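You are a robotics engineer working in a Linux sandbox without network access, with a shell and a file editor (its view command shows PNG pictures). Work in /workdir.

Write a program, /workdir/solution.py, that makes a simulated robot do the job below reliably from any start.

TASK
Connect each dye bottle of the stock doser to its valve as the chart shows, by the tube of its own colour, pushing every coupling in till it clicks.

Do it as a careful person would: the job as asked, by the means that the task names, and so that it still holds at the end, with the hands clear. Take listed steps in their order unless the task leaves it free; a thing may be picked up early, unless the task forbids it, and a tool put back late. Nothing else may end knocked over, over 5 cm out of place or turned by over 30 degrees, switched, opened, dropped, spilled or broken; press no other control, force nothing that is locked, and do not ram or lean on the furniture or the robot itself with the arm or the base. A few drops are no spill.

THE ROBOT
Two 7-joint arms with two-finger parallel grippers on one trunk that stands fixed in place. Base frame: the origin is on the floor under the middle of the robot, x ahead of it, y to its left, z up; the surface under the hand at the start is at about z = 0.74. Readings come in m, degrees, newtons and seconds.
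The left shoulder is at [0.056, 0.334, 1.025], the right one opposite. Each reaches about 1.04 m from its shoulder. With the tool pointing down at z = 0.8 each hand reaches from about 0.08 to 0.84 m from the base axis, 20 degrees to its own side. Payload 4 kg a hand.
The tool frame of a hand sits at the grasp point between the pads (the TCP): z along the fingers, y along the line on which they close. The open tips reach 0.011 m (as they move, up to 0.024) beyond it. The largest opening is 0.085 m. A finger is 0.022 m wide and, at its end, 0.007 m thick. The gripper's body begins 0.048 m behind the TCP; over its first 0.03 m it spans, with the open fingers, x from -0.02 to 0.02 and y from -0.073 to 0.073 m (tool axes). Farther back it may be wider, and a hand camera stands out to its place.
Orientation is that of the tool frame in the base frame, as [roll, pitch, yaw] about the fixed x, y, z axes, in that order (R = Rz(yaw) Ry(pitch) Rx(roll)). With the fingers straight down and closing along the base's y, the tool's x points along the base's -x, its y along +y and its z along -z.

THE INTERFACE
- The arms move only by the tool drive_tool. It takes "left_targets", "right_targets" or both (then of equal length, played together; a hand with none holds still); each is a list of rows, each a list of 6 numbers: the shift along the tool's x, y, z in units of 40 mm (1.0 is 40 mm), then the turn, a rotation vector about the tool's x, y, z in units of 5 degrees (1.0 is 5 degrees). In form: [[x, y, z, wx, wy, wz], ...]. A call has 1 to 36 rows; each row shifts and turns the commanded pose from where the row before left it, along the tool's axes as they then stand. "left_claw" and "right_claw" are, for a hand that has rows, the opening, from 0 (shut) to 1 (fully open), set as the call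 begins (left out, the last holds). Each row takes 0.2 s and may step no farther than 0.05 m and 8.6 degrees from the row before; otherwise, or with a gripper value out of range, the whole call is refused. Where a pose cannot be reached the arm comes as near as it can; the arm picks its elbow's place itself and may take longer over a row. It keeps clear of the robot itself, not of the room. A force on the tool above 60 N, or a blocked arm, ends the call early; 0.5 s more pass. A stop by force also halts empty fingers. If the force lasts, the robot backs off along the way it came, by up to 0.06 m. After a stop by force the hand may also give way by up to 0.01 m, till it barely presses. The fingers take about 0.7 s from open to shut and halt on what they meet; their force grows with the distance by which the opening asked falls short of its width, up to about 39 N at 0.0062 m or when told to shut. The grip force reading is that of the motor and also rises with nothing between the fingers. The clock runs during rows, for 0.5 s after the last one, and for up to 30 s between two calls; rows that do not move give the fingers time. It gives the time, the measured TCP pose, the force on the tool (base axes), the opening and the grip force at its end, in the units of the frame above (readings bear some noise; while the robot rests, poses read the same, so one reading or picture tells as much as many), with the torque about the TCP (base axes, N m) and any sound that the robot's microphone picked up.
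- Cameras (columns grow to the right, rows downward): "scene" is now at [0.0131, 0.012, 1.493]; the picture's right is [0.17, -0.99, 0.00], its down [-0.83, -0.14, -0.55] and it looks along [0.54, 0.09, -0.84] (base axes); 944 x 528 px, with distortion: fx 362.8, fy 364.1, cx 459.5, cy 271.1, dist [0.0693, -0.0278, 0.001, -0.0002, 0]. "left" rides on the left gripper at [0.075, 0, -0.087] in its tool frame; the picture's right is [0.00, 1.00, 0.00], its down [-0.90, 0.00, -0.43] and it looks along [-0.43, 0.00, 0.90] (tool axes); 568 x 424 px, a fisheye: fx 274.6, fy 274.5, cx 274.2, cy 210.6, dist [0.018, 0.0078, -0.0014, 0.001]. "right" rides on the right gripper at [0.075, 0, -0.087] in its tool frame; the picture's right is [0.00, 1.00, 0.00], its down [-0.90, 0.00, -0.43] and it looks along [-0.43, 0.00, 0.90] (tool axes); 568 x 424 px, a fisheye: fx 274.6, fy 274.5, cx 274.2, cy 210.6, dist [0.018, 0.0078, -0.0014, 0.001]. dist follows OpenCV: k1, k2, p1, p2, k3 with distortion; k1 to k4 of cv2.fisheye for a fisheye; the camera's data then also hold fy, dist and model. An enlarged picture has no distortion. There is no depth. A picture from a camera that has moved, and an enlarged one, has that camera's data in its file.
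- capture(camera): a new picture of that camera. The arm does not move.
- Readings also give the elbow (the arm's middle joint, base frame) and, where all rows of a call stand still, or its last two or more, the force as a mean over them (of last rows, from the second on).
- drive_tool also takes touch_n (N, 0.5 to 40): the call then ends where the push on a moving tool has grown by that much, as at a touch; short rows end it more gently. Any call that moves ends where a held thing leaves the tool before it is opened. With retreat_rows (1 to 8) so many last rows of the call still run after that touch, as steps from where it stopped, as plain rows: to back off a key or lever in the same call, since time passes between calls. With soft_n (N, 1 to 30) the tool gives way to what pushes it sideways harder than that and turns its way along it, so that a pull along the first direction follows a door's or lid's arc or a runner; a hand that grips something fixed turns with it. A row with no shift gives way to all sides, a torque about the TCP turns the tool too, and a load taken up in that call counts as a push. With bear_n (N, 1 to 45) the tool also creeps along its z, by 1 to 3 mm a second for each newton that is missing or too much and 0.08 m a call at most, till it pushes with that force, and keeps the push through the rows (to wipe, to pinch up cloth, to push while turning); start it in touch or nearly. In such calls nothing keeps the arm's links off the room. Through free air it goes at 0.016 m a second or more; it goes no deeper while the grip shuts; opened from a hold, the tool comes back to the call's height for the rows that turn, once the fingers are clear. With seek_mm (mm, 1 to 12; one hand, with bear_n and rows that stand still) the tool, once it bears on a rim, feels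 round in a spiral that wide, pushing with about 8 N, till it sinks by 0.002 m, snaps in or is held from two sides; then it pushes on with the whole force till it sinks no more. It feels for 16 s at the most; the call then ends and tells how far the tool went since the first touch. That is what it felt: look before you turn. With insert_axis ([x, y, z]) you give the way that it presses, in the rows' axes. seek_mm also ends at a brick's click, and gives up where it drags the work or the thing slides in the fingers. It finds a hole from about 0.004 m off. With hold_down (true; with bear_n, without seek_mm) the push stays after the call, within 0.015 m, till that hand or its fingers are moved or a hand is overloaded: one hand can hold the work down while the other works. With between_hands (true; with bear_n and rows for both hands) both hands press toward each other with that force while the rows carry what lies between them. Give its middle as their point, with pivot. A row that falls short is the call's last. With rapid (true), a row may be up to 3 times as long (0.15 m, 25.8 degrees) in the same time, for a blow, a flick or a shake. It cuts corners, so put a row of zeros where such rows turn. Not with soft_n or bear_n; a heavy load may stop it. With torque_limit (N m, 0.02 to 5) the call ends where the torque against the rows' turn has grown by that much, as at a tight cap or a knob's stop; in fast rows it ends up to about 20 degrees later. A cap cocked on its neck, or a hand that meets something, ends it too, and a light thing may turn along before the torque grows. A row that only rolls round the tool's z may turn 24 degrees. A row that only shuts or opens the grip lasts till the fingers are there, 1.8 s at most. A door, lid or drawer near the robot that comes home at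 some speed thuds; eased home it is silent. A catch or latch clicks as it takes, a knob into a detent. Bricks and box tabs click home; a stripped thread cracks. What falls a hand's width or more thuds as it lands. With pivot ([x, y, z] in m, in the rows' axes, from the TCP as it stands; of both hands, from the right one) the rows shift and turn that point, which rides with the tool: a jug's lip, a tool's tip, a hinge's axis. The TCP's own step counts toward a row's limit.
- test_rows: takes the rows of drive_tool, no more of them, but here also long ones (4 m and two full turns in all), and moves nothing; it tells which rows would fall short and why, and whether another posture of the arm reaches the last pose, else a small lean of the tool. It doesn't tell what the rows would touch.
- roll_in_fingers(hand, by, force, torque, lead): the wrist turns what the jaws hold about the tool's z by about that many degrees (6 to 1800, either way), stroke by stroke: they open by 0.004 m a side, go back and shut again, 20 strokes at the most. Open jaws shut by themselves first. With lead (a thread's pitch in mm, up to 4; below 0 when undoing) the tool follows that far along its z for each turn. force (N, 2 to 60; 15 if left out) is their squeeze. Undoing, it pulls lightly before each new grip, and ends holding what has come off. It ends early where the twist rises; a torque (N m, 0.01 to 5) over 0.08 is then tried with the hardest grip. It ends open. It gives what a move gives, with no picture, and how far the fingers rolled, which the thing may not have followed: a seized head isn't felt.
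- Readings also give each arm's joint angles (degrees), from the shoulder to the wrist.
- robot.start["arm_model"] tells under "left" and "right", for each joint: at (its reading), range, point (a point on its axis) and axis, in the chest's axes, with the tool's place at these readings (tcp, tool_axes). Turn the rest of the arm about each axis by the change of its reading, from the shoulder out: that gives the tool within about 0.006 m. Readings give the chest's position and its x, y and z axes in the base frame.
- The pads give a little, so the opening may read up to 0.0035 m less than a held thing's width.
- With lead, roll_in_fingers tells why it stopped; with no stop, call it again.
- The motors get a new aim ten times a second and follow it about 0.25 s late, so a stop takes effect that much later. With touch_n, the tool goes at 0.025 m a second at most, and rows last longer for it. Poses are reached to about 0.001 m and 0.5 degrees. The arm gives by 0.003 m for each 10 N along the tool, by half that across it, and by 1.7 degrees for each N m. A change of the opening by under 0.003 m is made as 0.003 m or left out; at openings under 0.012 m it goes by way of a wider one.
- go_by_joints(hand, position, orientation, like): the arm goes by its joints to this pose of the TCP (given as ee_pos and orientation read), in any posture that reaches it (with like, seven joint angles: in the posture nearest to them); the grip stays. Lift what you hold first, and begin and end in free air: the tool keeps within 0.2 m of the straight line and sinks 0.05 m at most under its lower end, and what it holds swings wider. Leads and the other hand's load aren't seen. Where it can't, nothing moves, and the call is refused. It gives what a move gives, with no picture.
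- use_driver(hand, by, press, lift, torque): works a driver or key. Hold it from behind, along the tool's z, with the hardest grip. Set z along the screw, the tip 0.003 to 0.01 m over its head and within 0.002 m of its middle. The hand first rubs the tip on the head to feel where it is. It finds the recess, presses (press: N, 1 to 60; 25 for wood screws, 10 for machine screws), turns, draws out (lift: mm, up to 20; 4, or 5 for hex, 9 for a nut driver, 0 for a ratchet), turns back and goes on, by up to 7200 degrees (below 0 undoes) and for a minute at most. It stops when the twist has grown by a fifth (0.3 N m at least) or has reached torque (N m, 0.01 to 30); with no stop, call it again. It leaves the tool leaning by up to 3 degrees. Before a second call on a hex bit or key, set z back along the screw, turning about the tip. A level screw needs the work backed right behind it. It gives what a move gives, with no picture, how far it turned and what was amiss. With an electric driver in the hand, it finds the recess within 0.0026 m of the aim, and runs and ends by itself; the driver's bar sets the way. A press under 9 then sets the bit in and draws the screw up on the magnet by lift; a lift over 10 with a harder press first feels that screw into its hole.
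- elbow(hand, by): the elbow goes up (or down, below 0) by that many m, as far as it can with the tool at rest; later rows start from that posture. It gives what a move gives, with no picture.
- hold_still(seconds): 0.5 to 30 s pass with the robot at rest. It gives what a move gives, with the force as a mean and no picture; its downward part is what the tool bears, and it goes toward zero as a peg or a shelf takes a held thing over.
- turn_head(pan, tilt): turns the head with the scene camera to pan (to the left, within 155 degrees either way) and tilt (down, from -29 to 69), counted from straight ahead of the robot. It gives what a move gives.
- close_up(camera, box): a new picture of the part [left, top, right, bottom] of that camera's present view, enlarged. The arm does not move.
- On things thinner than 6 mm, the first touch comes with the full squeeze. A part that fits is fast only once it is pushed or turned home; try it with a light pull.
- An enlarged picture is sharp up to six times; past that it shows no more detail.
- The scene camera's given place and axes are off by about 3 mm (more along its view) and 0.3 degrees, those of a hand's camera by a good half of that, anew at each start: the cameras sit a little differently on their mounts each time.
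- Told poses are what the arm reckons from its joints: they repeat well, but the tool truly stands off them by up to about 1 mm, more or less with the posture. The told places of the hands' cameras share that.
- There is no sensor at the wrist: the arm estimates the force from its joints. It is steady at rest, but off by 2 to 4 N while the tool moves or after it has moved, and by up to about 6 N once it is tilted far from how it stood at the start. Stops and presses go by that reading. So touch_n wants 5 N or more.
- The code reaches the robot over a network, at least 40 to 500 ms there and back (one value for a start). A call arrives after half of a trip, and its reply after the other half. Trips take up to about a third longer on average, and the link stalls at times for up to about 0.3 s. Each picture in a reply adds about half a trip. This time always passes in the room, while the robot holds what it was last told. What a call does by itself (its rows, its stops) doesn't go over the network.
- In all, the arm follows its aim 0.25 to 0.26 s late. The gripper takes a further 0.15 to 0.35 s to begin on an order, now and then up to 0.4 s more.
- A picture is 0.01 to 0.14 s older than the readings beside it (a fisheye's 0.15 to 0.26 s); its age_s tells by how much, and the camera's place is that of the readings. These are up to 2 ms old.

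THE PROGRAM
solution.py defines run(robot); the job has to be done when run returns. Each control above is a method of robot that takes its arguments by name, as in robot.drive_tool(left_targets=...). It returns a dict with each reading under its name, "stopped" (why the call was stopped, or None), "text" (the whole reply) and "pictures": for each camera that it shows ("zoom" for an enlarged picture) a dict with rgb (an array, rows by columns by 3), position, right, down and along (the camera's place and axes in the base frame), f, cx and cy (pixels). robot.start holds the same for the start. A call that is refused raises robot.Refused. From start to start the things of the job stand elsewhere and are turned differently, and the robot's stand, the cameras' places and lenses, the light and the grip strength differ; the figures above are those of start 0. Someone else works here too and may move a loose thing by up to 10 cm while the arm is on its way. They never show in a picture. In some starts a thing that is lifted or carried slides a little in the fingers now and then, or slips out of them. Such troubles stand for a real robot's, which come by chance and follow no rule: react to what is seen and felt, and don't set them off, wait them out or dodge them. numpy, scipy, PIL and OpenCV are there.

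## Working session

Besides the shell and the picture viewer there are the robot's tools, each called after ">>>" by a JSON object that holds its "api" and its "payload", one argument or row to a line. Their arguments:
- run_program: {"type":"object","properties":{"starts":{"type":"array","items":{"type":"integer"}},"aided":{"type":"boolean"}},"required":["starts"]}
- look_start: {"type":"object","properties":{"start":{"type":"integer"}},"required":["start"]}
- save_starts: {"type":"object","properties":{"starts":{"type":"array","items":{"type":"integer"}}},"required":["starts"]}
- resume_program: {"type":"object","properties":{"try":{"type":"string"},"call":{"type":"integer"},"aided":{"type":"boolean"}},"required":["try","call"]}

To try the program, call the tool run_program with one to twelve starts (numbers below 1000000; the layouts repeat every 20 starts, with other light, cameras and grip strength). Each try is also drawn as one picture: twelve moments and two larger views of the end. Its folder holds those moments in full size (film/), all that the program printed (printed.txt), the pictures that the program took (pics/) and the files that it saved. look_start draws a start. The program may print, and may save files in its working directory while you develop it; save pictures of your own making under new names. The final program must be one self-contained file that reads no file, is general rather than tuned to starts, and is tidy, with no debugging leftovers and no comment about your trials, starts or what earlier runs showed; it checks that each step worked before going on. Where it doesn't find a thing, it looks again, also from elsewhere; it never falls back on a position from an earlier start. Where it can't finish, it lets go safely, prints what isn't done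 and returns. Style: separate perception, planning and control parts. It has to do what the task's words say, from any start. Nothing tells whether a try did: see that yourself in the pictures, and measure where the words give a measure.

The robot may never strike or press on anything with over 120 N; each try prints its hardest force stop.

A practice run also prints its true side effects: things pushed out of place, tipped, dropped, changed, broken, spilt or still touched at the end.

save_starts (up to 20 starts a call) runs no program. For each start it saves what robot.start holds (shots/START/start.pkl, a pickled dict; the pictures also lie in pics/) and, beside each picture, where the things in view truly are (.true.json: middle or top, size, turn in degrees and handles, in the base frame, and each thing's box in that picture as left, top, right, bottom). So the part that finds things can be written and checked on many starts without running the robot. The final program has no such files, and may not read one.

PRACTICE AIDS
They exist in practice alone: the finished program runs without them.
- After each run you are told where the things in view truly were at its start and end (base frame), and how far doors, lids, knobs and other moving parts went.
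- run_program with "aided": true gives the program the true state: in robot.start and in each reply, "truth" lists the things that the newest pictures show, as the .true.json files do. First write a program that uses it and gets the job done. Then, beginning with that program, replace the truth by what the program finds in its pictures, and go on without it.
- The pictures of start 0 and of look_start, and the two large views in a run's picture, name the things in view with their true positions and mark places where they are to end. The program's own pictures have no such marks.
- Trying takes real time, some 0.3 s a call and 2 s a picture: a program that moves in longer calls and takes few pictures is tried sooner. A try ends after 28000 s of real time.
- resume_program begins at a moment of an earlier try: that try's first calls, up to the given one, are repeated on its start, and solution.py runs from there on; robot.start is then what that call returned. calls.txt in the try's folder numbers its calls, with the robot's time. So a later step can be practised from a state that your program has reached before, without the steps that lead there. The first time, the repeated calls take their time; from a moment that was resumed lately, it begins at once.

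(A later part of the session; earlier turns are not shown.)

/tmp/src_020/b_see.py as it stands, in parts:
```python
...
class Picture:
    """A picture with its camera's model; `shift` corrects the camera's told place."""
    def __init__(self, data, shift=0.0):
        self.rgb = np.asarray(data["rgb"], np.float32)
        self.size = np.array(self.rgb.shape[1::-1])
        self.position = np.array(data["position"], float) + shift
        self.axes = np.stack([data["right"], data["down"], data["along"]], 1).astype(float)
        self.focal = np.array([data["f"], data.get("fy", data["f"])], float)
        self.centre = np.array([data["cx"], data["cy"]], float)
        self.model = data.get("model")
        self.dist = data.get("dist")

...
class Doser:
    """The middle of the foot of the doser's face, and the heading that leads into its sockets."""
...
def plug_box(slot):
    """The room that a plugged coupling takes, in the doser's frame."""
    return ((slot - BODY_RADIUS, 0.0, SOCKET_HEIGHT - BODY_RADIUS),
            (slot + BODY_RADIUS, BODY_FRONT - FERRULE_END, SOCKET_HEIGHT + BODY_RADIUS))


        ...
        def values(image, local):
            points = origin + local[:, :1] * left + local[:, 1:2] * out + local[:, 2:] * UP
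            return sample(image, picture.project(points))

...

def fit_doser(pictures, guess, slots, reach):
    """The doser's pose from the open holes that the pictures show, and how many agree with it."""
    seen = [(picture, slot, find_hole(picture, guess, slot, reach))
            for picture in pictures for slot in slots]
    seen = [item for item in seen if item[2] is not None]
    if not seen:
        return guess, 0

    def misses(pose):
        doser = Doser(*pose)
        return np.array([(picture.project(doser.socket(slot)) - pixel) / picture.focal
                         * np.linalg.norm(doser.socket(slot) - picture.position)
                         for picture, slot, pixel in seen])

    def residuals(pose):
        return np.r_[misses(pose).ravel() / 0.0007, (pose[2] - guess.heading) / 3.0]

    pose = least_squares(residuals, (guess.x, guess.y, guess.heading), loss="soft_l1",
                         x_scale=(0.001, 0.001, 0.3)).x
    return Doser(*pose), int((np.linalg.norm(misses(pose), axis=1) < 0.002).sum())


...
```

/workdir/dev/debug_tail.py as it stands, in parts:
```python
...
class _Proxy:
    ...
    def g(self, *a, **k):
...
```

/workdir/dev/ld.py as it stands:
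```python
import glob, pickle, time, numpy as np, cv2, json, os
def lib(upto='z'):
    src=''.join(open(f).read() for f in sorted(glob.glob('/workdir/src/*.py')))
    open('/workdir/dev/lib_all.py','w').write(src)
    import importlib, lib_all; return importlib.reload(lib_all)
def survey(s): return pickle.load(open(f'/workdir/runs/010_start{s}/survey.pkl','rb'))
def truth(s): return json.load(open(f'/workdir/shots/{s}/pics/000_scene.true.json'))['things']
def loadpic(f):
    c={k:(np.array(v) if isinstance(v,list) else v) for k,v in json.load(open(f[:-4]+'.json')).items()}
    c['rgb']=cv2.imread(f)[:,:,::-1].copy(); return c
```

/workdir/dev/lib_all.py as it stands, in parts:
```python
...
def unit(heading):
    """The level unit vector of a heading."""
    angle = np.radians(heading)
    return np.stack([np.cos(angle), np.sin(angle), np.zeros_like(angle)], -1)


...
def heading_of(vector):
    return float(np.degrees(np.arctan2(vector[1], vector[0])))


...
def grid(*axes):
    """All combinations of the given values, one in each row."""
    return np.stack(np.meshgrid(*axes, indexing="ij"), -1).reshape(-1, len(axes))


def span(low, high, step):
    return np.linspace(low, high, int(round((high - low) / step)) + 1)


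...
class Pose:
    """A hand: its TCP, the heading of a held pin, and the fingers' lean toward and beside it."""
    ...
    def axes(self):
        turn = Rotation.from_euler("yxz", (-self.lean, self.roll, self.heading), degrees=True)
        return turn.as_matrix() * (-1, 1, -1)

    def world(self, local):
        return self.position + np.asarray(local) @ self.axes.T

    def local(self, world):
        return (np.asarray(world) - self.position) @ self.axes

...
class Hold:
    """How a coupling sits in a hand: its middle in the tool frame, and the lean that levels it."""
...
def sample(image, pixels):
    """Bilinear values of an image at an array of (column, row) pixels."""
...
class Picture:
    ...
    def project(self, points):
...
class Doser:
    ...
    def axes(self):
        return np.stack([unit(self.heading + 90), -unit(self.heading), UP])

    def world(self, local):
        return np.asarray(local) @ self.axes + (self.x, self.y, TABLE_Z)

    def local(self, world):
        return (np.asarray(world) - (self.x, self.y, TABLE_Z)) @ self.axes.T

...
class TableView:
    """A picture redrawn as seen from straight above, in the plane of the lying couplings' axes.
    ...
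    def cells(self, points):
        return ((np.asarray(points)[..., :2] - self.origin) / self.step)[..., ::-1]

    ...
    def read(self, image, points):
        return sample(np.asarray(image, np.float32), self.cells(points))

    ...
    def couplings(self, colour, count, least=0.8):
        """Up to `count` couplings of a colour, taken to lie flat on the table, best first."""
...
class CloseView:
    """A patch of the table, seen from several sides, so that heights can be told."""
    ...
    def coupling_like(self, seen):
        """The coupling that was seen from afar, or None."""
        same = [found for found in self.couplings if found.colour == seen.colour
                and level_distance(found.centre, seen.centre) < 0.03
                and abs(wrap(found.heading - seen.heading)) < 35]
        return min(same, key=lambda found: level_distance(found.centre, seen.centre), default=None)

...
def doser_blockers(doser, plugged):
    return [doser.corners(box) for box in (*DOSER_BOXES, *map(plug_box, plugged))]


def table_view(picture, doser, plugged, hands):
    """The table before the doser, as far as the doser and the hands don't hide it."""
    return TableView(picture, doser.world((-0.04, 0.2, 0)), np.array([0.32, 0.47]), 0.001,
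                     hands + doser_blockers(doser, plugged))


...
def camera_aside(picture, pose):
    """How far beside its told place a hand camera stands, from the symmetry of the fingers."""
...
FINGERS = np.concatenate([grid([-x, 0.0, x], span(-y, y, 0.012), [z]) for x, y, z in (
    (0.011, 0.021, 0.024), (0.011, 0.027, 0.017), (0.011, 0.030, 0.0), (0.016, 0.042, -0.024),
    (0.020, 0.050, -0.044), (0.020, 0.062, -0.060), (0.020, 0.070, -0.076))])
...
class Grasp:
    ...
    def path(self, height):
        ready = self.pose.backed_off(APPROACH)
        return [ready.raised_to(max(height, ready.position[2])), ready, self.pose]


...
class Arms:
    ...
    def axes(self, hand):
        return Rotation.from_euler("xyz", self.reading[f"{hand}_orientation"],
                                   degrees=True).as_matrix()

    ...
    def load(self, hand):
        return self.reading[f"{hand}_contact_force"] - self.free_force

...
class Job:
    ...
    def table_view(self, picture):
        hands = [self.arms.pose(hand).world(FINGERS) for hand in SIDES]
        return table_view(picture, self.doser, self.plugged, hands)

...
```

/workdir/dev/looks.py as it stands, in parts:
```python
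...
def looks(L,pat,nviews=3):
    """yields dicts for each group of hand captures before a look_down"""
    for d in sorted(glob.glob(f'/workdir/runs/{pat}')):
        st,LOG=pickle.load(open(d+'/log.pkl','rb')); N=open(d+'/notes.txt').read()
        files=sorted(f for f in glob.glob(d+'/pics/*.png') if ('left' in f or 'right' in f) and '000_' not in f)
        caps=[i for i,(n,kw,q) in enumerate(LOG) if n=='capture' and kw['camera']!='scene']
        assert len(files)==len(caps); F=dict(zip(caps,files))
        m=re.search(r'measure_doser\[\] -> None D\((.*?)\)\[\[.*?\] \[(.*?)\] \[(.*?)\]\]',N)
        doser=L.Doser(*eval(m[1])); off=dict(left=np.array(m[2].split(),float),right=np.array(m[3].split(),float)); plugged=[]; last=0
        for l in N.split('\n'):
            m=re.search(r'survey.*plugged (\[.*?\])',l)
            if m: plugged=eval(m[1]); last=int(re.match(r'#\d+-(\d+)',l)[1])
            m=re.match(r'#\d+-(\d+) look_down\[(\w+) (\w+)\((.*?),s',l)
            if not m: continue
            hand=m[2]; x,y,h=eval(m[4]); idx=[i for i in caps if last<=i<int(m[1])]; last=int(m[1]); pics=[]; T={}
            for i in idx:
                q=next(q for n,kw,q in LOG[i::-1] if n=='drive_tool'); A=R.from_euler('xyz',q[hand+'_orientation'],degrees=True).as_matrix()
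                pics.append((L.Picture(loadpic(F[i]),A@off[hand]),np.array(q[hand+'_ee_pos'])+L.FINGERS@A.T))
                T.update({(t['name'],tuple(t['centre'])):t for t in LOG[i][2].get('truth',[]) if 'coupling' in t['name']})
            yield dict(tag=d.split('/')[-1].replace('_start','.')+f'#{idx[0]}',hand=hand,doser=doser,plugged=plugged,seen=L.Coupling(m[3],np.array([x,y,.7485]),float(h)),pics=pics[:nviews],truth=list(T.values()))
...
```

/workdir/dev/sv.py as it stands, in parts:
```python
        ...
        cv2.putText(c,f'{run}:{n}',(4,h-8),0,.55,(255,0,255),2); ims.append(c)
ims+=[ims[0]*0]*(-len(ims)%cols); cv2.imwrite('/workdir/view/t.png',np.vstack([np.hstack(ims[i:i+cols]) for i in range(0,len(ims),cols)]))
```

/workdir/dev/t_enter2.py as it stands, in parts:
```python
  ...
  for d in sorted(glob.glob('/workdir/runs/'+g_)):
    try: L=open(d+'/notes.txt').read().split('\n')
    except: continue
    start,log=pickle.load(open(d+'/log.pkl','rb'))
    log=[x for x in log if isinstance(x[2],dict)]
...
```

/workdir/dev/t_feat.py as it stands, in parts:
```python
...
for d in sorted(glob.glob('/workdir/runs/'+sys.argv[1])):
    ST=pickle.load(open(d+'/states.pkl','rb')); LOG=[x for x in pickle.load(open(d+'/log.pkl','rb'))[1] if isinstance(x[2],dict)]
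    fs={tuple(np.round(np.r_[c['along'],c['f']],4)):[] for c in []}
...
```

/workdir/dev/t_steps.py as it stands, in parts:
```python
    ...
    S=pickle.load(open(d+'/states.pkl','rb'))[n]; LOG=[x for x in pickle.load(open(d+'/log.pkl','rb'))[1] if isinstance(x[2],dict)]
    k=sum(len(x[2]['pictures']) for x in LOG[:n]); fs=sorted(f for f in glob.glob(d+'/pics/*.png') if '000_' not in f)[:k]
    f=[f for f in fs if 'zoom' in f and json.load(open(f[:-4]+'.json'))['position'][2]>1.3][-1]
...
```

```bash
cd /workdir && sed -n 45,78p src/b_see.py; cat > dev/lk.py <<'E'
from ld import *; import re, sys
from scipy.spatial.transform import Rotation as R
def looks(L,pat,colour=None):
    for d in sorted(glob.glob(f'/workdir/runs/{pat}')):
        st,LOG=pickle.load(open(d+'/log.pkl','rb')); LOG=[x for x in LOG if isinstance(x[2],dict)]; N=open(d+'/notes.txt').read(); S=pickle.load(open(d+'/states.pkl','rb'))
        files=[f for f in sorted(glob.glob(d+'/pics/*.png')) if ('left' in f or 'right' in f) and '000_' not in f]
        pos=np.array([json.load(open(f[:-4]+'.json'))['position'] for f in files])
        for l in N.split('\n'):
            m=re.match(r'#(\d+)-(\d+) look_closely\[(\w+) (\w+)\((.*?),s(.*?)\)',l)
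            if not m or 'TROUBLE' in l or (colour and m[4]!=colour): continue
            a,b,hand=int(m[1]),int(m[2]),m[3]; x,y,z,h,dip=eval(m[5]); s=S[a]; pics=[]; T={}
            for i in range(a,b):
                if LOG[i][0]!='capture': continue
                q=LOG[i-1][2]; A=R.from_euler('xyz',q[hand+'_orientation'],degrees=True).as_matrix()
                meta=LOG[i][2]['pictures'][hand]; dd=np.linalg.norm(pos-np.array(meta['position']),axis=1)
                f=files[int(np.argmin(dd))]
                pics.append((f,A@s['offsets'][hand],np.array(q[hand+'_ee_pos'])+L.FINGERS@A.T))
                T.update({(t['name'],tuple(t['centre'])):t for t in LOG[i][2].get('truth',[]) if 'coupling' in t['name']})
            seen=(L.Coupling if float(m[6])>0 else L.Piece)(m[4],np.array([x,y,z]),float(h))
            yield dict(tag=d.split('/')[-1].replace('_start','.')+f'#{a}',hand=hand,doser=L.Doser(*s['doser']),plugged=s['plugged'],seen=seen,pics=pics,truth=list(T.values()))
def close(L,k):
    V=[L.TableView(L.Picture(loadpic(f),o),k['seen'].centre,0.115,0.0006,[g,*L.doser_blockers(k['doser'],())]) for f,o,g in k['pics']]
    return L.CloseView(V,k['seen'].centre)
def tile(ims,n,path='/workdir/view/t.png'):
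    ims=ims+[ims[0]*0]*(-len(ims)%n); cv2.imwrite(path,np.vstack([np.hstack(ims[i:i+n]) for i in range(0,len(ims),n)]))
E
cat > dev/t_sun.py <<'E'
from lk import *; L=lib(); ims=[]
for k in looks(L,sys.argv[1]):
    if k['tag'].split('#')[1] not in sys.argv[2:]: continue
    C=close(L,k); print(k['tag'],[(c.colour,round(c.score,2)) for c in C.couplings], C.coupling_like(k['seen']) is not None)
    for V in C.views:
        c=slice(90,-90); im=np.uint8(V.rgb[:,:,::-1]).copy(); im[~V.valid]//=2; dy=np.uint8(255*V.dyes[k['seen'].colour])
        ims+=[cv2.resize(im[c,c][::-1,::-1],(300,300)),cv2.resize(cv2.cvtColor(dy,cv2.COLOR_GRAY2BGR)[c,c][::-1,::-1],(300,300))]
        print('   body',V.read(V.rgb,k['seen'].centre).round(),'white',(V.read(V.rgb,k['seen'].centre)/V.read(V.ratio,k['seen'].centre)).round())
tile(ims,6)
E
cd dev && grep -o "^#[0-9]*-[0-9]* look_closely\[[a-z]* [a-z]*" ../runs/021_start40/notes.txt | tr '\n' ' '; python t_sun.py 021_start40 158 489 508 546
```

```text
                             y * gain + 2 * p2 * x * y + p1 * (true_r2 + 2 * y * y)], -1)
        return flat * self.focal + self.centre

    def contains(self, pixels, margin=1):
        return np.all((pixels >= margin) & (pixels <= self.size - 1 - margin), -1)

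    def colours(self, points):
        return sample(self.rgb, self.project(points))

    def box(self, points):
        """The part of this picture that shows the points, as close_up takes it."""
        pixels = self.project(points).reshape(-1, 2)
        low = np.clip(pixels.min(0), 0, self.size - 40)
        high = np.clip(pixels.max(0), low + 40, self.size)
        return [int(value) for value in (*low, *high)]


def dye_maps(ratio):
    """How far each pixel has each dye's colour (0 to 1), from its colour over the local white."""
    red, green, blue = np.moveaxis(ratio, -1, 0)
    top = np.maximum(ratio.max(-1), 0.25)
    chroma = (ratio.max(-1) - ratio.min(-1)) / top
    return {"red": ramp((red - np.maximum(green, blue)) / top, 0.22, 0.50),
            "yellow": ramp((np.minimum(red, green) - blue) / top, 0.15, 0.40),
            "blue": ramp((blue - np.maximum(red, green)) / top, 0.15, 0.40),
            "black": ramp(ratio.max(-1), 0.66, 0.42) * ramp(chroma, 0.45, 0.30)}


def dye_of(colour, white):
    """The dye that a patch shows against a white nearby, or None."""
    shares = dye_maps(np.reshape(colour / np.maximum(white, 1), (1, 3)))
    name = max(shares, key=lambda key: shares[key][0])
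    return name if shares[name][0] > 0.15 else None

#20-30 look_closely[right black #63-73 look_closely[right black #107-117 look_closely[right yellow #157-168 look_closely[right yellow #174-184 look_closely[right yellow #221-231 look_closely[right yellow #241-251 look_closely[right yellow #261-271 look_closely[right yellow #276-287 look_closely[right yellow #293-303 look_closely[right yellow #308-318 look_closely[right yellow #323-333 look_closely[left blue #364-374 look_closely[left blue #407-417 look_closely[right yellow #422-432 look_closely[right yellow #445-455 look_closely[left yellow #488-498 look_closely[left yellow #507-517 look_closely[left yellow #526-536 look_closely[right yellow #545-555 look_closely[left yellow #564-574 look_closely[left yellow #583-593 look_closely[right yellow #606-617 look_closely[left yellow #631-642 look_closely[left yellow #730-740 look_closely[left yellow #755-765 look_closely[right yellow #781-791 look_closely[left red #804-814 look_closely[left yellow #819-829 look_closely[left red Traceback (most recent call last):
  File "/workdir/dev/t_sun.py", line 9, in <module>
    tile(ims,6)
    ~~~~^^^^^^^
  File "/workdir/dev/lk.py", line 25, in tile
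    ims=ims+[ims[0]*0]*(-len(ims)%n); cv2.imwrite(path,np.vstack([np.hstack(ims[i:i+n]) for i in range(0,len(ims),n)]))
             ~~~^^^
IndexError: list index out of range
```

```bash
cd /workdir/dev && python t_sun.py 021_start40 157 488 526 631
```

```text
021.40#157 [('yellow', 0.84)] False
   body [207. 175.  58.] white [145. 133. 112.]
   body [219. 176.  41.] white [168. 154. 130.]
   body [205. 164.  42.] white [166. 152. 129.]
021.40#488 [] False
   body [212. 191. 157.] white [220. 202. 165.]
   body [137. 121.  97.] white [207. 188. 152.]
   body [58. 47. 33.] white [215. 199. 167.]
021.40#526 [('yellow', 0.96)] False
   body [103.  82.  36.] white [130. 118.  98.]
   body [173. 138.  42.] white [154. 140. 114.]
   body [177. 143.  49.] white [151. 137. 112.]
021.40#631 [('yellow', 1.26)] True
   body [233. 193.  47.] white [208. 187. 150.]
   body [255. 214.  54.] white [218. 196. 157.]
   body [249. 204.  56.] white [194. 179. 155.]
```

View /workdir/view/t.png

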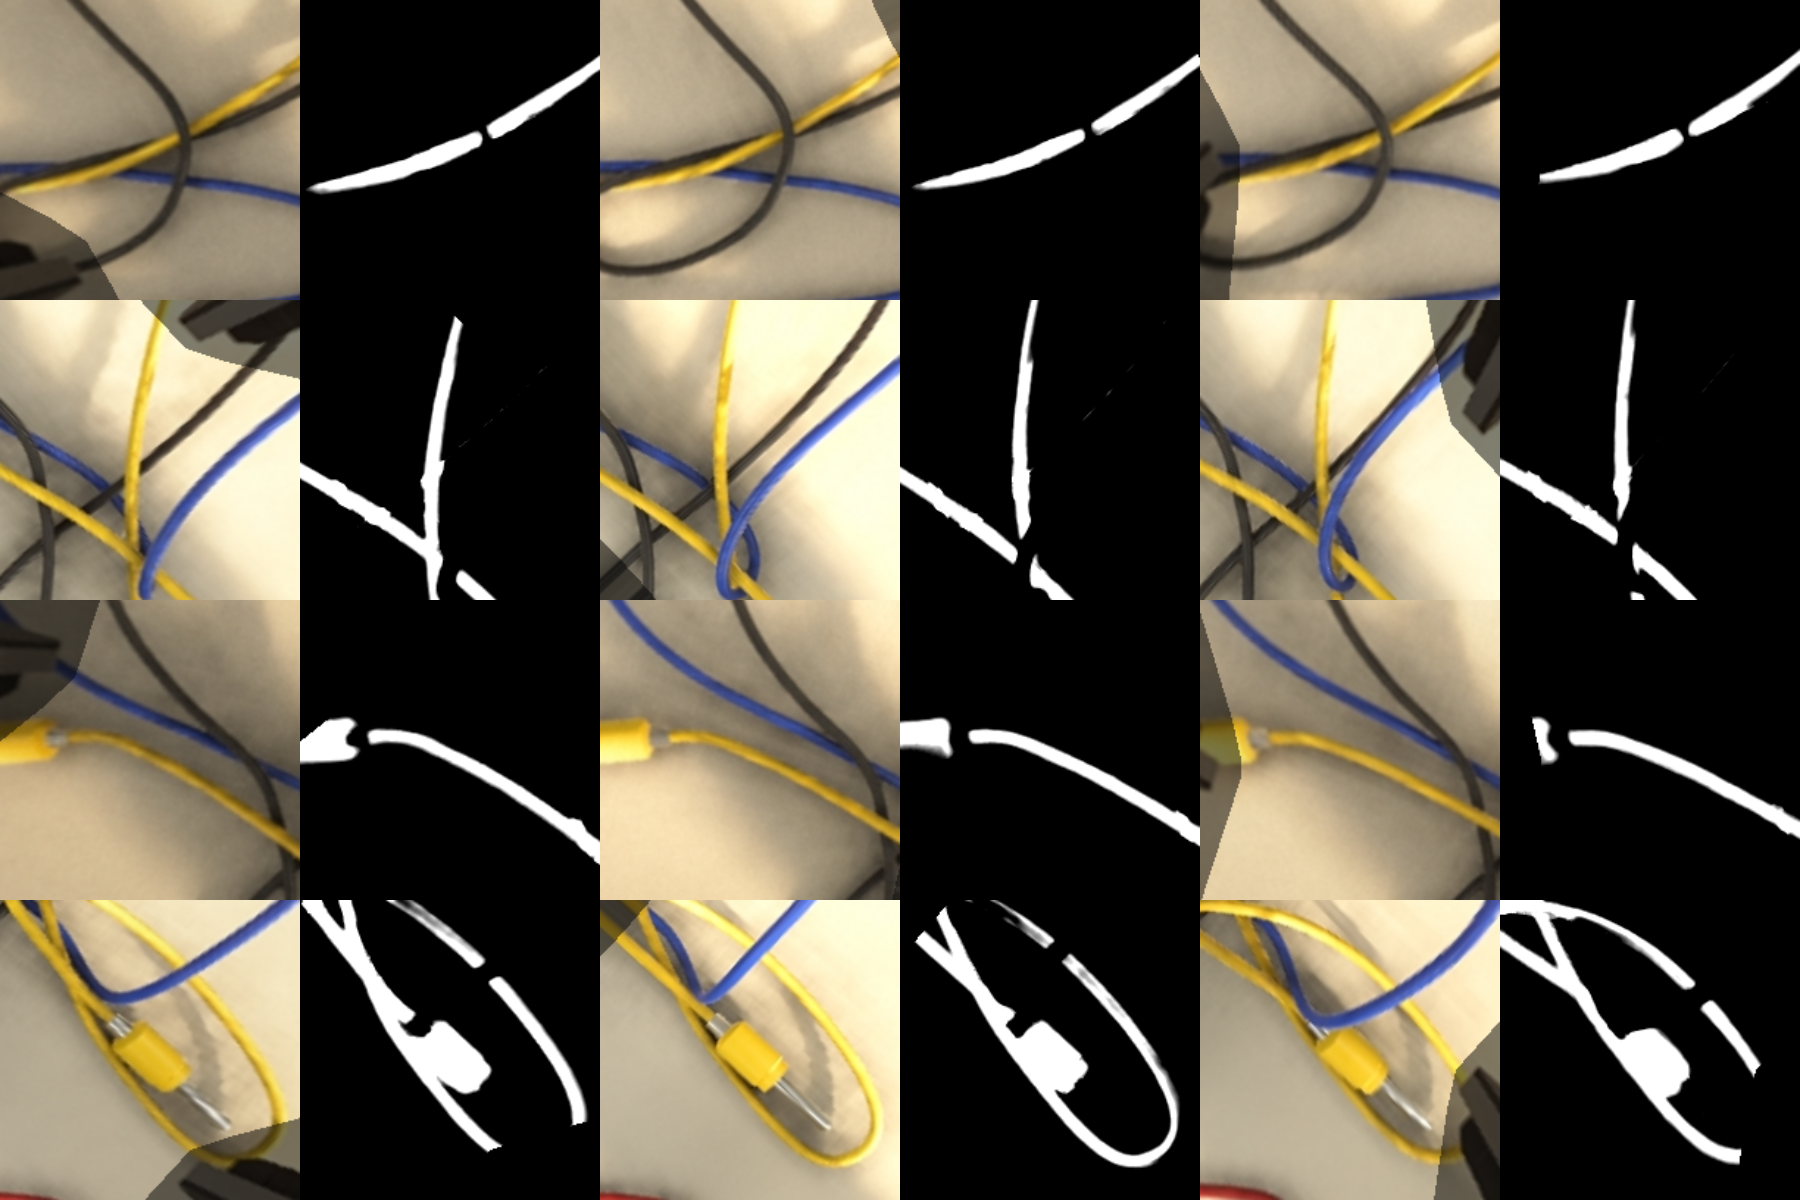

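```bash
cd /workdir/dev && cat t_feat.py; cat >> lk.py <<'E'
def surveys(L,pat):
    for d in sorted(glob.glob(f'/workdir/runs/{pat}')):
        st,LOG=pickle.load(open(d+'/log.pkl','rb')); LOG=[x for x in LOG if isinstance(x[2],dict)]; S=pickle.load(open(d+'/states.pkl','rb'))
        files=[f for f in sorted(glob.glob(d+'/pics/*zoom*.png'))]
        calls=[i for i,x in enumerate(LOG) if x[0]=='close_up']
        if len(files)!=len(calls): print(d,'MISMATCH',len(files),len(calls)); continue
        F=dict(zip(calls,files)); seen=set()
        for n,s in sorted(S.items()):
            i=max(i for i in calls if i<n and LOG[i][1]['camera']=='scene')
            if i in seen: continue
            seen.add(i); T=[t for t in LOG[i][2].get('truth',[]) if 'coupling' in t['name']]
            yield dict(tag=d.split('/')[-1].replace('_start','.')+f'#{n}',doser=L.Doser(*s['doser']),plugged=s['plugged'],file=F[i],off=s['offsets']['scene'],truth=T)
def view(L,k): return L.table_view(L.Picture(loadpic(k['file']),k['off']),k['doser'],k['plugged'],[])
E
cat > t_sun2.py <<'E'
from lk import *; L=lib(); ims=[]
for k in surveys(L,sys.argv[1]):
    if k['tag'].split('#')[1] not in sys.argv[2:]: continue
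    V=view(L,k); print(k['tag'],[(c.centre.round(3),round(c.score,2)) for c in V.couplings('yellow',3,.5)])
    for t in k['truth']:
        if 'yellow' not in t['name']: continue
        c=np.array(t['centre']); u,v=map(int,V.cells(c)); s=np.s_[max(v-45,0):v+45,max(u-45,0):u+45]
        rgb=V.rgb[s]; j=np.unravel_index(np.argmax(cv2.blur(rgb[...,0]+rgb[...,1]-1.5*rgb[...,2],(9,9))),rgb.shape[:2]); print('  ',c,rgb[j].round(),(rgb[j]/V.ratio[s][j]).round())
        ims+=[cv2.resize(x[::-1,::-1],(300,300)) for x in (np.uint8(rgb[:,:,::-1]),np.uint8(np.clip(V.ratio[s][:,:,::-1]*180,0,255)),cv2.cvtColor(np.uint8(255*V.dyes['yellow'][s]),cv2.COLOR_GRAY2BGR))]
tile(ims,6)
E
python t_sun2.py 021_start40 107 157 221 488
```

```text
# features of coupling candidates in the surveys of aided runs, with labels from the truth
from ld import *; import glob,sys,re
import lib_all as L
rows=[]
def feats(v,c):
    def val(img,model): return v.read(img,v.flat(c.at(model[:,0],model[:,1])))
    dye=v.dyes[c.colour]; oth=np.clip(v.tint-dye,0,1); col=np.clip(oth-(v.dyes['black'] if c.colour!='black' else 0),0,1)
    left=L.unit(c.heading+90)[:2]; side=val(v.slopes,v.PIN_SIDES)@left
    st=min(np.abs(np.median(side.reshape(-1,4),0)).mean()/0.08,1)
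    return [val(i,m).mean() for i in (dye,col) for m in (v.BODY,v.FLANKS,v.ENDS,v.TUBE,v.PIN)]+[val(v.tint,v.PIN).mean(),st]
for d in sorted(glob.glob('/workdir/runs/'+sys.argv[1])):
    ST=pickle.load(open(d+'/states.pkl','rb')); LOG=[x for x in pickle.load(open(d+'/log.pkl','rb'))[1] if isinstance(x[2],dict)]
    fs={tuple(np.round(np.r_[c['along'],c['f']],4)):[] for c in []}
    files=[f for f in sorted(glob.glob(d+'/pics/*zoom*.png')) if json.load(open(f[:-4]+'.json'))['position'][2]>1.3]
    calls=[i for i,x in enumerate(LOG) if x[0]=='close_up' and x[1]['camera']=='scene']
    if len(files)!=len(calls): print(d,len(files),len(calls)); continue
    for n,S in ST.items():
        k=max(j for j,i in enumerate(calls) if i<n); T=[t for t in LOG[calls[k]][2].get('truth',[]) if 'coupling' in t['name']]
        if not T: continue
        P=L.Picture(loadpic(files[k]),S['offsets']['scene']); D=L.Doser(*S['doser']); v=L.table_view(P,D,S['plugged'],[])
        for colour in L.COLOURS:
            need=2-list(S['plugged'].values()).count(colour)
            if not need: continue
            for c in v.couplings(colour,need+2,0.55):
                e=[(np.linalg.norm(v.flat(np.array(t['centre']))[:2]-c.at(0.0115)[:2]),t) for t in T if t['name'].startswith(colour)]
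                rows.append(dict(run=d[-11:],call=n,file=files[k],colour=colour,pos=c.centre,heading=c.heading,score=c.score,err=min([x[0] for x in e],default=1),need=need,f=feats(v,c)))
pickle.dump(rows,open(f'/tmp/feat_{sys.argv[2]}.pkl','wb')); print(len(rows))
021.40#107 [(array([ 0.366, -0.096,  0.748]), 1.39), (array([ 0.421, -0.103,  0.748]), 0.65), (array([0.428, 0.047, 0.748]), 0.61)]
   [ 0.413 -0.118  0.748] [218. 179.  30.] [169. 158. 131.]
   [ 0.365 -0.109  0.749] [218. 179.  29.] [170. 158. 131.]
021.40#157 [(array([ 0.364, -0.103,  0.748]), 1.39), (array([0.462, 0.02 , 0.748]), 0.85), (array([ 0.557, -0.083,  0.748]), 0.93)]
   [ 0.562 -0.086  0.755] [237. 204.  63.] [214. 207. 162.]
   [ 0.363 -0.117  0.749] [213. 174.  31.] [171. 161. 134.]
021.40#221 [(array([ 0.473, -0.015,  0.748]), 0.97), (array([ 0.498, -0.042,  0.748]), 0.89), (array([0.461, 0.019, 0.748]), 0.83)]
   [ 0.564 -0.089  0.755] [247. 208.  69.] [248. 247. 194.]
   [ 0.569 -0.065  0.767] [247. 208.  69.] [248. 247. 194.]
021.40#488 [(array([ 0.444, -0.022,  0.748]), 0.74), (array([0.488, 0.066, 0.748]), 0.69), (array([0.456, 0.003, 0.748]), 0.72)]
   [ 0.596 -0.061  0.773] [239. 215.  77.] [243. 242. 217.]
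   [0.484 0.118 0.749] [246. 233. 102.] [235. 233. 169.]
```

View /workdir/view/t.png

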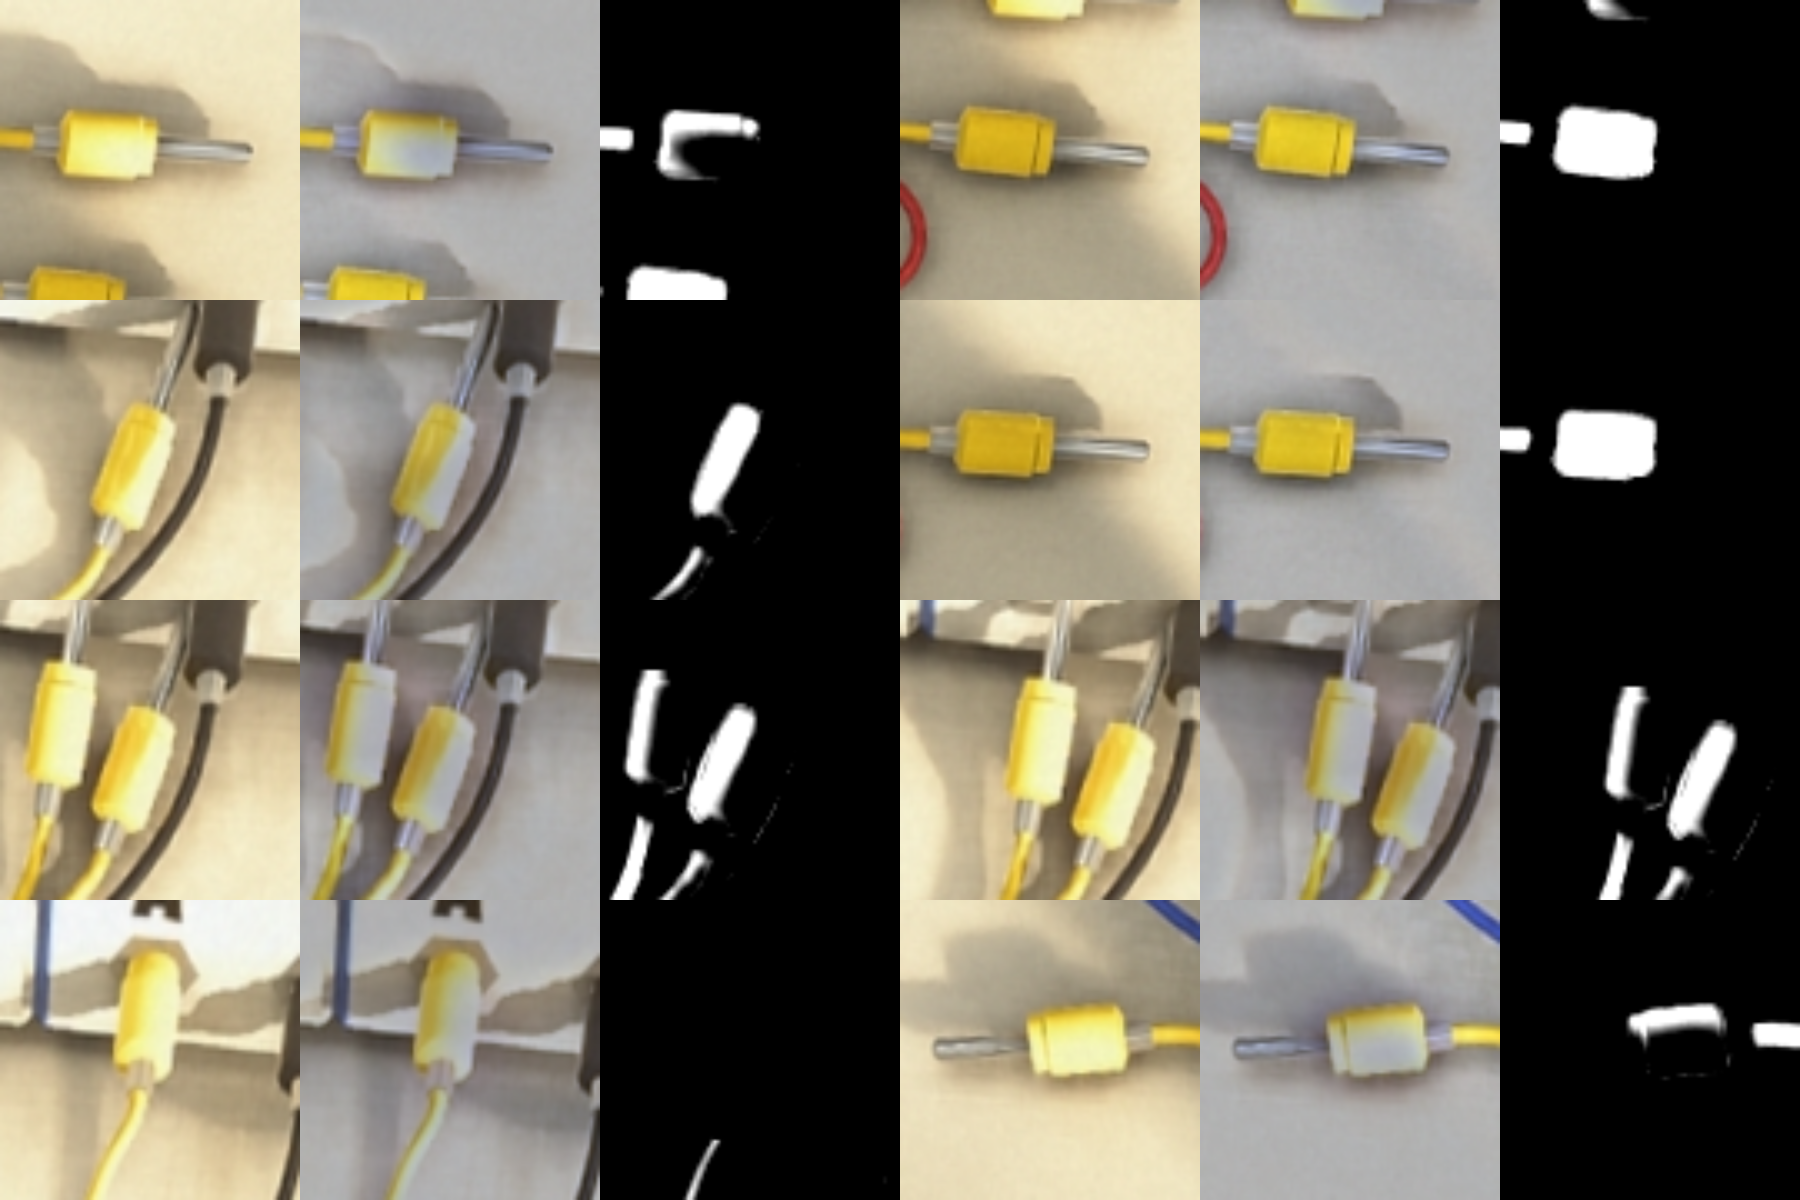

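```bash
cd /workdir/dev && cat > t_glare.py <<'E'
from lk import *; L=lib()
last=None
for pat in ('018_*','020_*','021_*'):
  for d in sorted(glob.glob('/workdir/runs/'+pat)):
    try: k=next(surveys(L,os.path.basename(d)))
    except Exception as e: continue
    V=view(L,k); loc=k['doser'].local(V.points); m=V.valid&(loc[...,1]<.3)&(loc[...,1]>0.01)&(abs(loc[...,0]+.05)<.28)
    P=V.rgb[m]; b=P[P[:,1]>215]; t=P[(V.tint[m]<.05)]
    q=t[:,2]/t[:,1]
    print(k['tag'],'table median',np.median(t,0).round(),'B/G %.2f..%.2f'%tuple(np.percentile(q,[1,99])),'max',P.max(0).round(),'bright %.3f'%(len(b)/len(P)),np.percentile(b[:,2]/b[:,1],[1,10,50,90]).round(2) if len(b)>20 else '')
E
python t_glare.py
```

```text
018.1#16 table median [211. 197. 176.] B/G 0.87..0.93 max [251. 249. 248.] bright 0.110 [0.88 0.89 0.9  0.9 ]
018.10#16 table median [175. 173. 160.] B/G 0.90..0.98 max [208. 210. 207.] bright 0.000 
018.11#16 table median [167. 170. 156.] B/G 0.81..0.96 max [255. 255. 229.] bright 0.083 [0.51 0.84 0.87 0.89]
018.13#16 table median [207. 202. 181.] B/G 0.85..0.96 max [255. 255. 252.] bright 0.247 [0.89 0.9  0.9  0.91]
018.15#16 table median [230. 214. 188.] B/G 0.85..0.94 max [255. 245. 240.] bright 0.415 [0.86 0.87 0.88 0.89]
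018.17#16 table median [220. 210. 186.] B/G 0.86..0.92 max [255. 253. 245.] bright 0.293 [0.36 0.88 0.89 0.9 ]
018.18#16 table median [174. 170. 149.] B/G 0.83..0.92 max [238. 234. 221.] bright 0.058 [0.85 0.85 0.86 0.87]
018.19#17 table median [194. 182. 168.] B/G 0.88..0.98 max [237. 225. 224.] bright 0.000 
018.3#17 table median [220. 211. 191.] B/G 0.88..0.94 max [255. 255. 255.] bright 0.212 [0.29 0.9  0.91 0.91]
018.4#17 table median [219. 218. 195.] B/G 0.87..0.93 max [255. 255. 254.] bright 0.494 [0.88 0.89 0.9  0.91]
018.5#16 table median [206. 202. 187.] B/G 0.90..1.00 max [255. 255. 255.] bright 0.253 [0.91 0.92 0.93 0.94]
018.7#16 table median [205. 206. 182.] B/G 0.85..0.95 max [241. 238. 234.] bright 0.317 [0.88 0.89 0.89 0.9 ]
020.21#17 table median [202. 188. 170.] B/G 0.89..0.94 max [255. 250. 248.] bright 0.000 [0.93 0.96 0.98 0.99]
020.22#17 table median [251. 228. 191.] B/G 0.80..0.87 max [255. 255. 251.] bright 0.591 [0.83 0.83 0.84 0.85]
020.23#17 table median [242. 236. 227.] B/G 0.94..1.00 max [255. 255. 255.] bright 0.726 [0.38 0.96 0.96 0.97]
020.24#17 table median [202. 196. 181.] B/G 0.89..0.96 max [255. 251. 248.] bright 0.004 [0.35 0.91 0.92 0.98]
020.26#16 table median [209. 206. 191.] B/G 0.89..0.97 max [255. 255. 255.] bright 0.276 [0.91 0.92 0.92 0.93]
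020.28#16 table median [193. 186. 176.] B/G 0.91..0.99 max [228. 226. 228.] bright 0.000 
020.29#16 table median [185. 184. 170.] B/G 0.89..0.96 max [221. 224. 222.] bright 0.000 
020.30#16 table median [205. 197. 172.] B/G 0.84..0.92 max [245. 241. 230.] bright 0.009 [0.87 0.88 0.88 0.89]
020.32#17 table median [191. 188. 174.] B/G 0.90..0.99 max [247. 250. 248.] bright 0.001 [0.98 0.99 1.   1.01]
020.35#16 table median [195. 195. 178.] B/G 0.89..0.97 max [230. 233. 237.] bright 0.000 [0.81 0.96 0.99 1.  ]
020.36#17 table median [191. 184. 160.] B/G 0.83..0.91 max [250. 249. 244.] bright 0.000 [0.74 0.93 0.96 0.98]
020.37#16 table median [239. 234. 220.] B/G 0.92..0.98 max [255. 255. 255.] bright 0.743 [0.45 0.93 0.94 0.95]
021.40#20 table median [232. 218. 180.] B/G 0.78..0.90 max [254. 249. 224.] bright 0.469 [0.8  0.82 0.84 0.86]
021.41#16 table median [205. 197. 180.] B/G 0.89..0.96 max [247. 240. 239.] bright 0.161 [0.9  0.91 0.92 0.93]
021.45#16 table median [210. 213. 191.] B/G 0.86..0.97 max [250. 252. 245.] bright 0.380 [0.88 0.89 0.9  0.91]
021.47#17 table median [177. 176. 162.] B/G 0.88..0.98 max [235. 240. 239.] bright 0.000 [0.98 0.99 0.99 1.  ]
021.49#16 table median [214. 204. 180.] B/G 0.85..0.92 max [255. 255. 251.] bright 0.154 [0.88 0.88 0.89 0.9 ]
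021.51#17 table median [205. 194. 179.] B/G 0.90..0.97 max [254. 254. 254.] bright 0.082 [0.92 0.92 0.93 0.93]
021.52#17 table median [207. 201. 187.] B/G 0.87..1.00 max [255. 255. 255.] bright 0.175 [0.89 0.93 0.93 0.94]
021.53#17 table median [165. 164. 149.] B/G 0.88..0.98 max [244. 245. 242.] bright 0.000 
021.54#18 table median [196. 194. 180.] B/G 0.89..0.98 max [241. 241. 237.] bright 0.018 [0.92 0.92 0.93 0.93]
021.55#16 table median [199. 193. 178.] B/G 0.89..0.98 max [239. 239. 249.] bright 0.000 [0.86 0.99 1.   1.03]
021.58#16 table median [198. 189. 170.] B/G 0.87..0.94 max [247. 243. 235.] bright 0.000 [0.96 0.96 0.97 0.97]
021.59#17 table median [215. 207. 184.] B/G 0.86..0.96 max [252. 246. 243.] bright 0.119 [0.88 0.89 0.89 0.9 ]
```

```bash
cd /workdir/dev && cat >> lk.py <<'E'
def holds(L,pat):
    for d in sorted(glob.glob(f'/workdir/runs/{pat}')):
        st,LOG=pickle.load(open(d+'/log.pkl','rb')); LOG=[x for x in LOG if isinstance(x[2],dict)]
        files=sorted(glob.glob(d+'/pics/*zoom*.png')); calls=[i for i,x in enumerate(LOG) if x[0]=='close_up']
        if len(files)!=len(calls): print(d,'MISMATCH',len(files),len(calls)); continue
        F=dict(zip(calls,files))
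        for l in open(d+'/notes.txt'):
            m=re.search(r'#(\d+)-(\d+) check_hold\[(\w+) H\((.*?)\) (\w+)\].*geo err\((.*?)\) new',l)
            if not m: continue
            i=int(m[2])-1; h=m[3]; q=LOG[i-1][2]; A=R.from_euler('xyz',q[h+'_orientation'],degrees=True).as_matrix()
            hd=L.heading_of(A[:,1])-90; lean,roll=np.degrees(np.arcsin([A[:,2]@L.unit(hd),A[2,1]]))
            P=L.Pose(np.array(q[h+'_ee_pos']),hd,lean,roll); x,z,ln=eval(m[4]); g=[float(re.sub('[a-z]','',x)) for x in m[6].split(',')]
            pic=L.Picture(loadpic(F[i])); pic.position=pic.position+L.camera_aside(pic,P)*P.axes[:,1]
            yield dict(tag=d.split('/')[-1].replace('_start','.')+f'#{i}',pic=pic,pose=P,hold=L.Hold(np.array([x,0,z])/1e3,ln),colour=m[5],ahead=-g[0],dip=90-g[3]-g[4],gz=g[2],hand=h)
E
cat > t_hold3.py <<'E'
from lk import *; L=lib(); out=[]
for pat in ('020_*','021_*'):
  for k in holds(L,pat):
    pose,hold,pic=k['pose'],k['hold'],k['pic']
    level = R.from_euler("y", -hold.lean, degrees=True).as_matrix() * (-1, 1, -1)
    pts=lambda a,s,u: pose.world(hold.offset+np.stack([a,s,u],-1)@level)
    line=pic.project(pts(*L.grid(L.span(-0.045,0.045,0.0001),L.span(-0.0012,0.0012,0.0004),[0.005]).T)).reshape(-1,7,2)
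    edges=np.array([(-0.022,L.TUBE_RADIUS),(-0.014,L.FERRULE_RADIUS),(0.0132,0.0075)])
    ahead,dip=L.grid(L.span(-0.012,0.012,0.0002),np.radians(L.span(-24,24,1))).T[...,None]
    along=ahead+edges[:,0]*np.cos(dip)+edges[:,1]*np.sin(dip); up=edges[:,1]*np.cos(dip)-edges[:,0]*np.sin(dip)
    k.update(rgb=L.sample(pic.rgb,line).mean(1),rows=line[:,3,1],erows=np.float32(pic.project(pts(along,0*up,up))[...,1]))
    for key in ('pic','pose','hold'): del k[key]
    out.append(k)
pickle.dump((out,ahead[:,0],np.degrees(dip[:,0])),open('/tmp/holds.pkl','wb')); print(len(out))
E
python t_hold3.py; cat > /tmp/p.py <<'E'
import pickle,numpy as np,cv2
K,ah,dp=pickle.load(open('/tmp/holds.pkl','rb'))
ims=[]
for k in K:
    if k['colour']=='yellow' and k['tag'][:6] in('021.40','020.22','020.23'):
        im=np.full((200,901,3),255,np.uint8); im[:30]=k['rgb'][None,:,::-1]
        for c in range(3): cv2.polylines(im,[np.int32(np.c_[np.arange(901),199-k['rgb'][:,c]*.65])],False,[255*(j==2-c) for j in range(3)],1)
        j=np.argmin(abs(dp-k['dip'])+abs(ah*1e3-k['ahead']))
        for r in k['erows'][j]: x=int(np.interp(r,k['rows'],np.arange(901))); cv2.line(im,(x,30),(x,199),(0,0,0),1)
        cv2.putText(im,k['tag'],(5,190),0,.5,(0,0,0)); ims.append(im)
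cv2.imwrite('/workdir/view/t.png',np.vstack([np.hstack(ims[i:i+2]) for i in range(0,8,2)]))
E
python /tmp/p.py
```

```text
194
```

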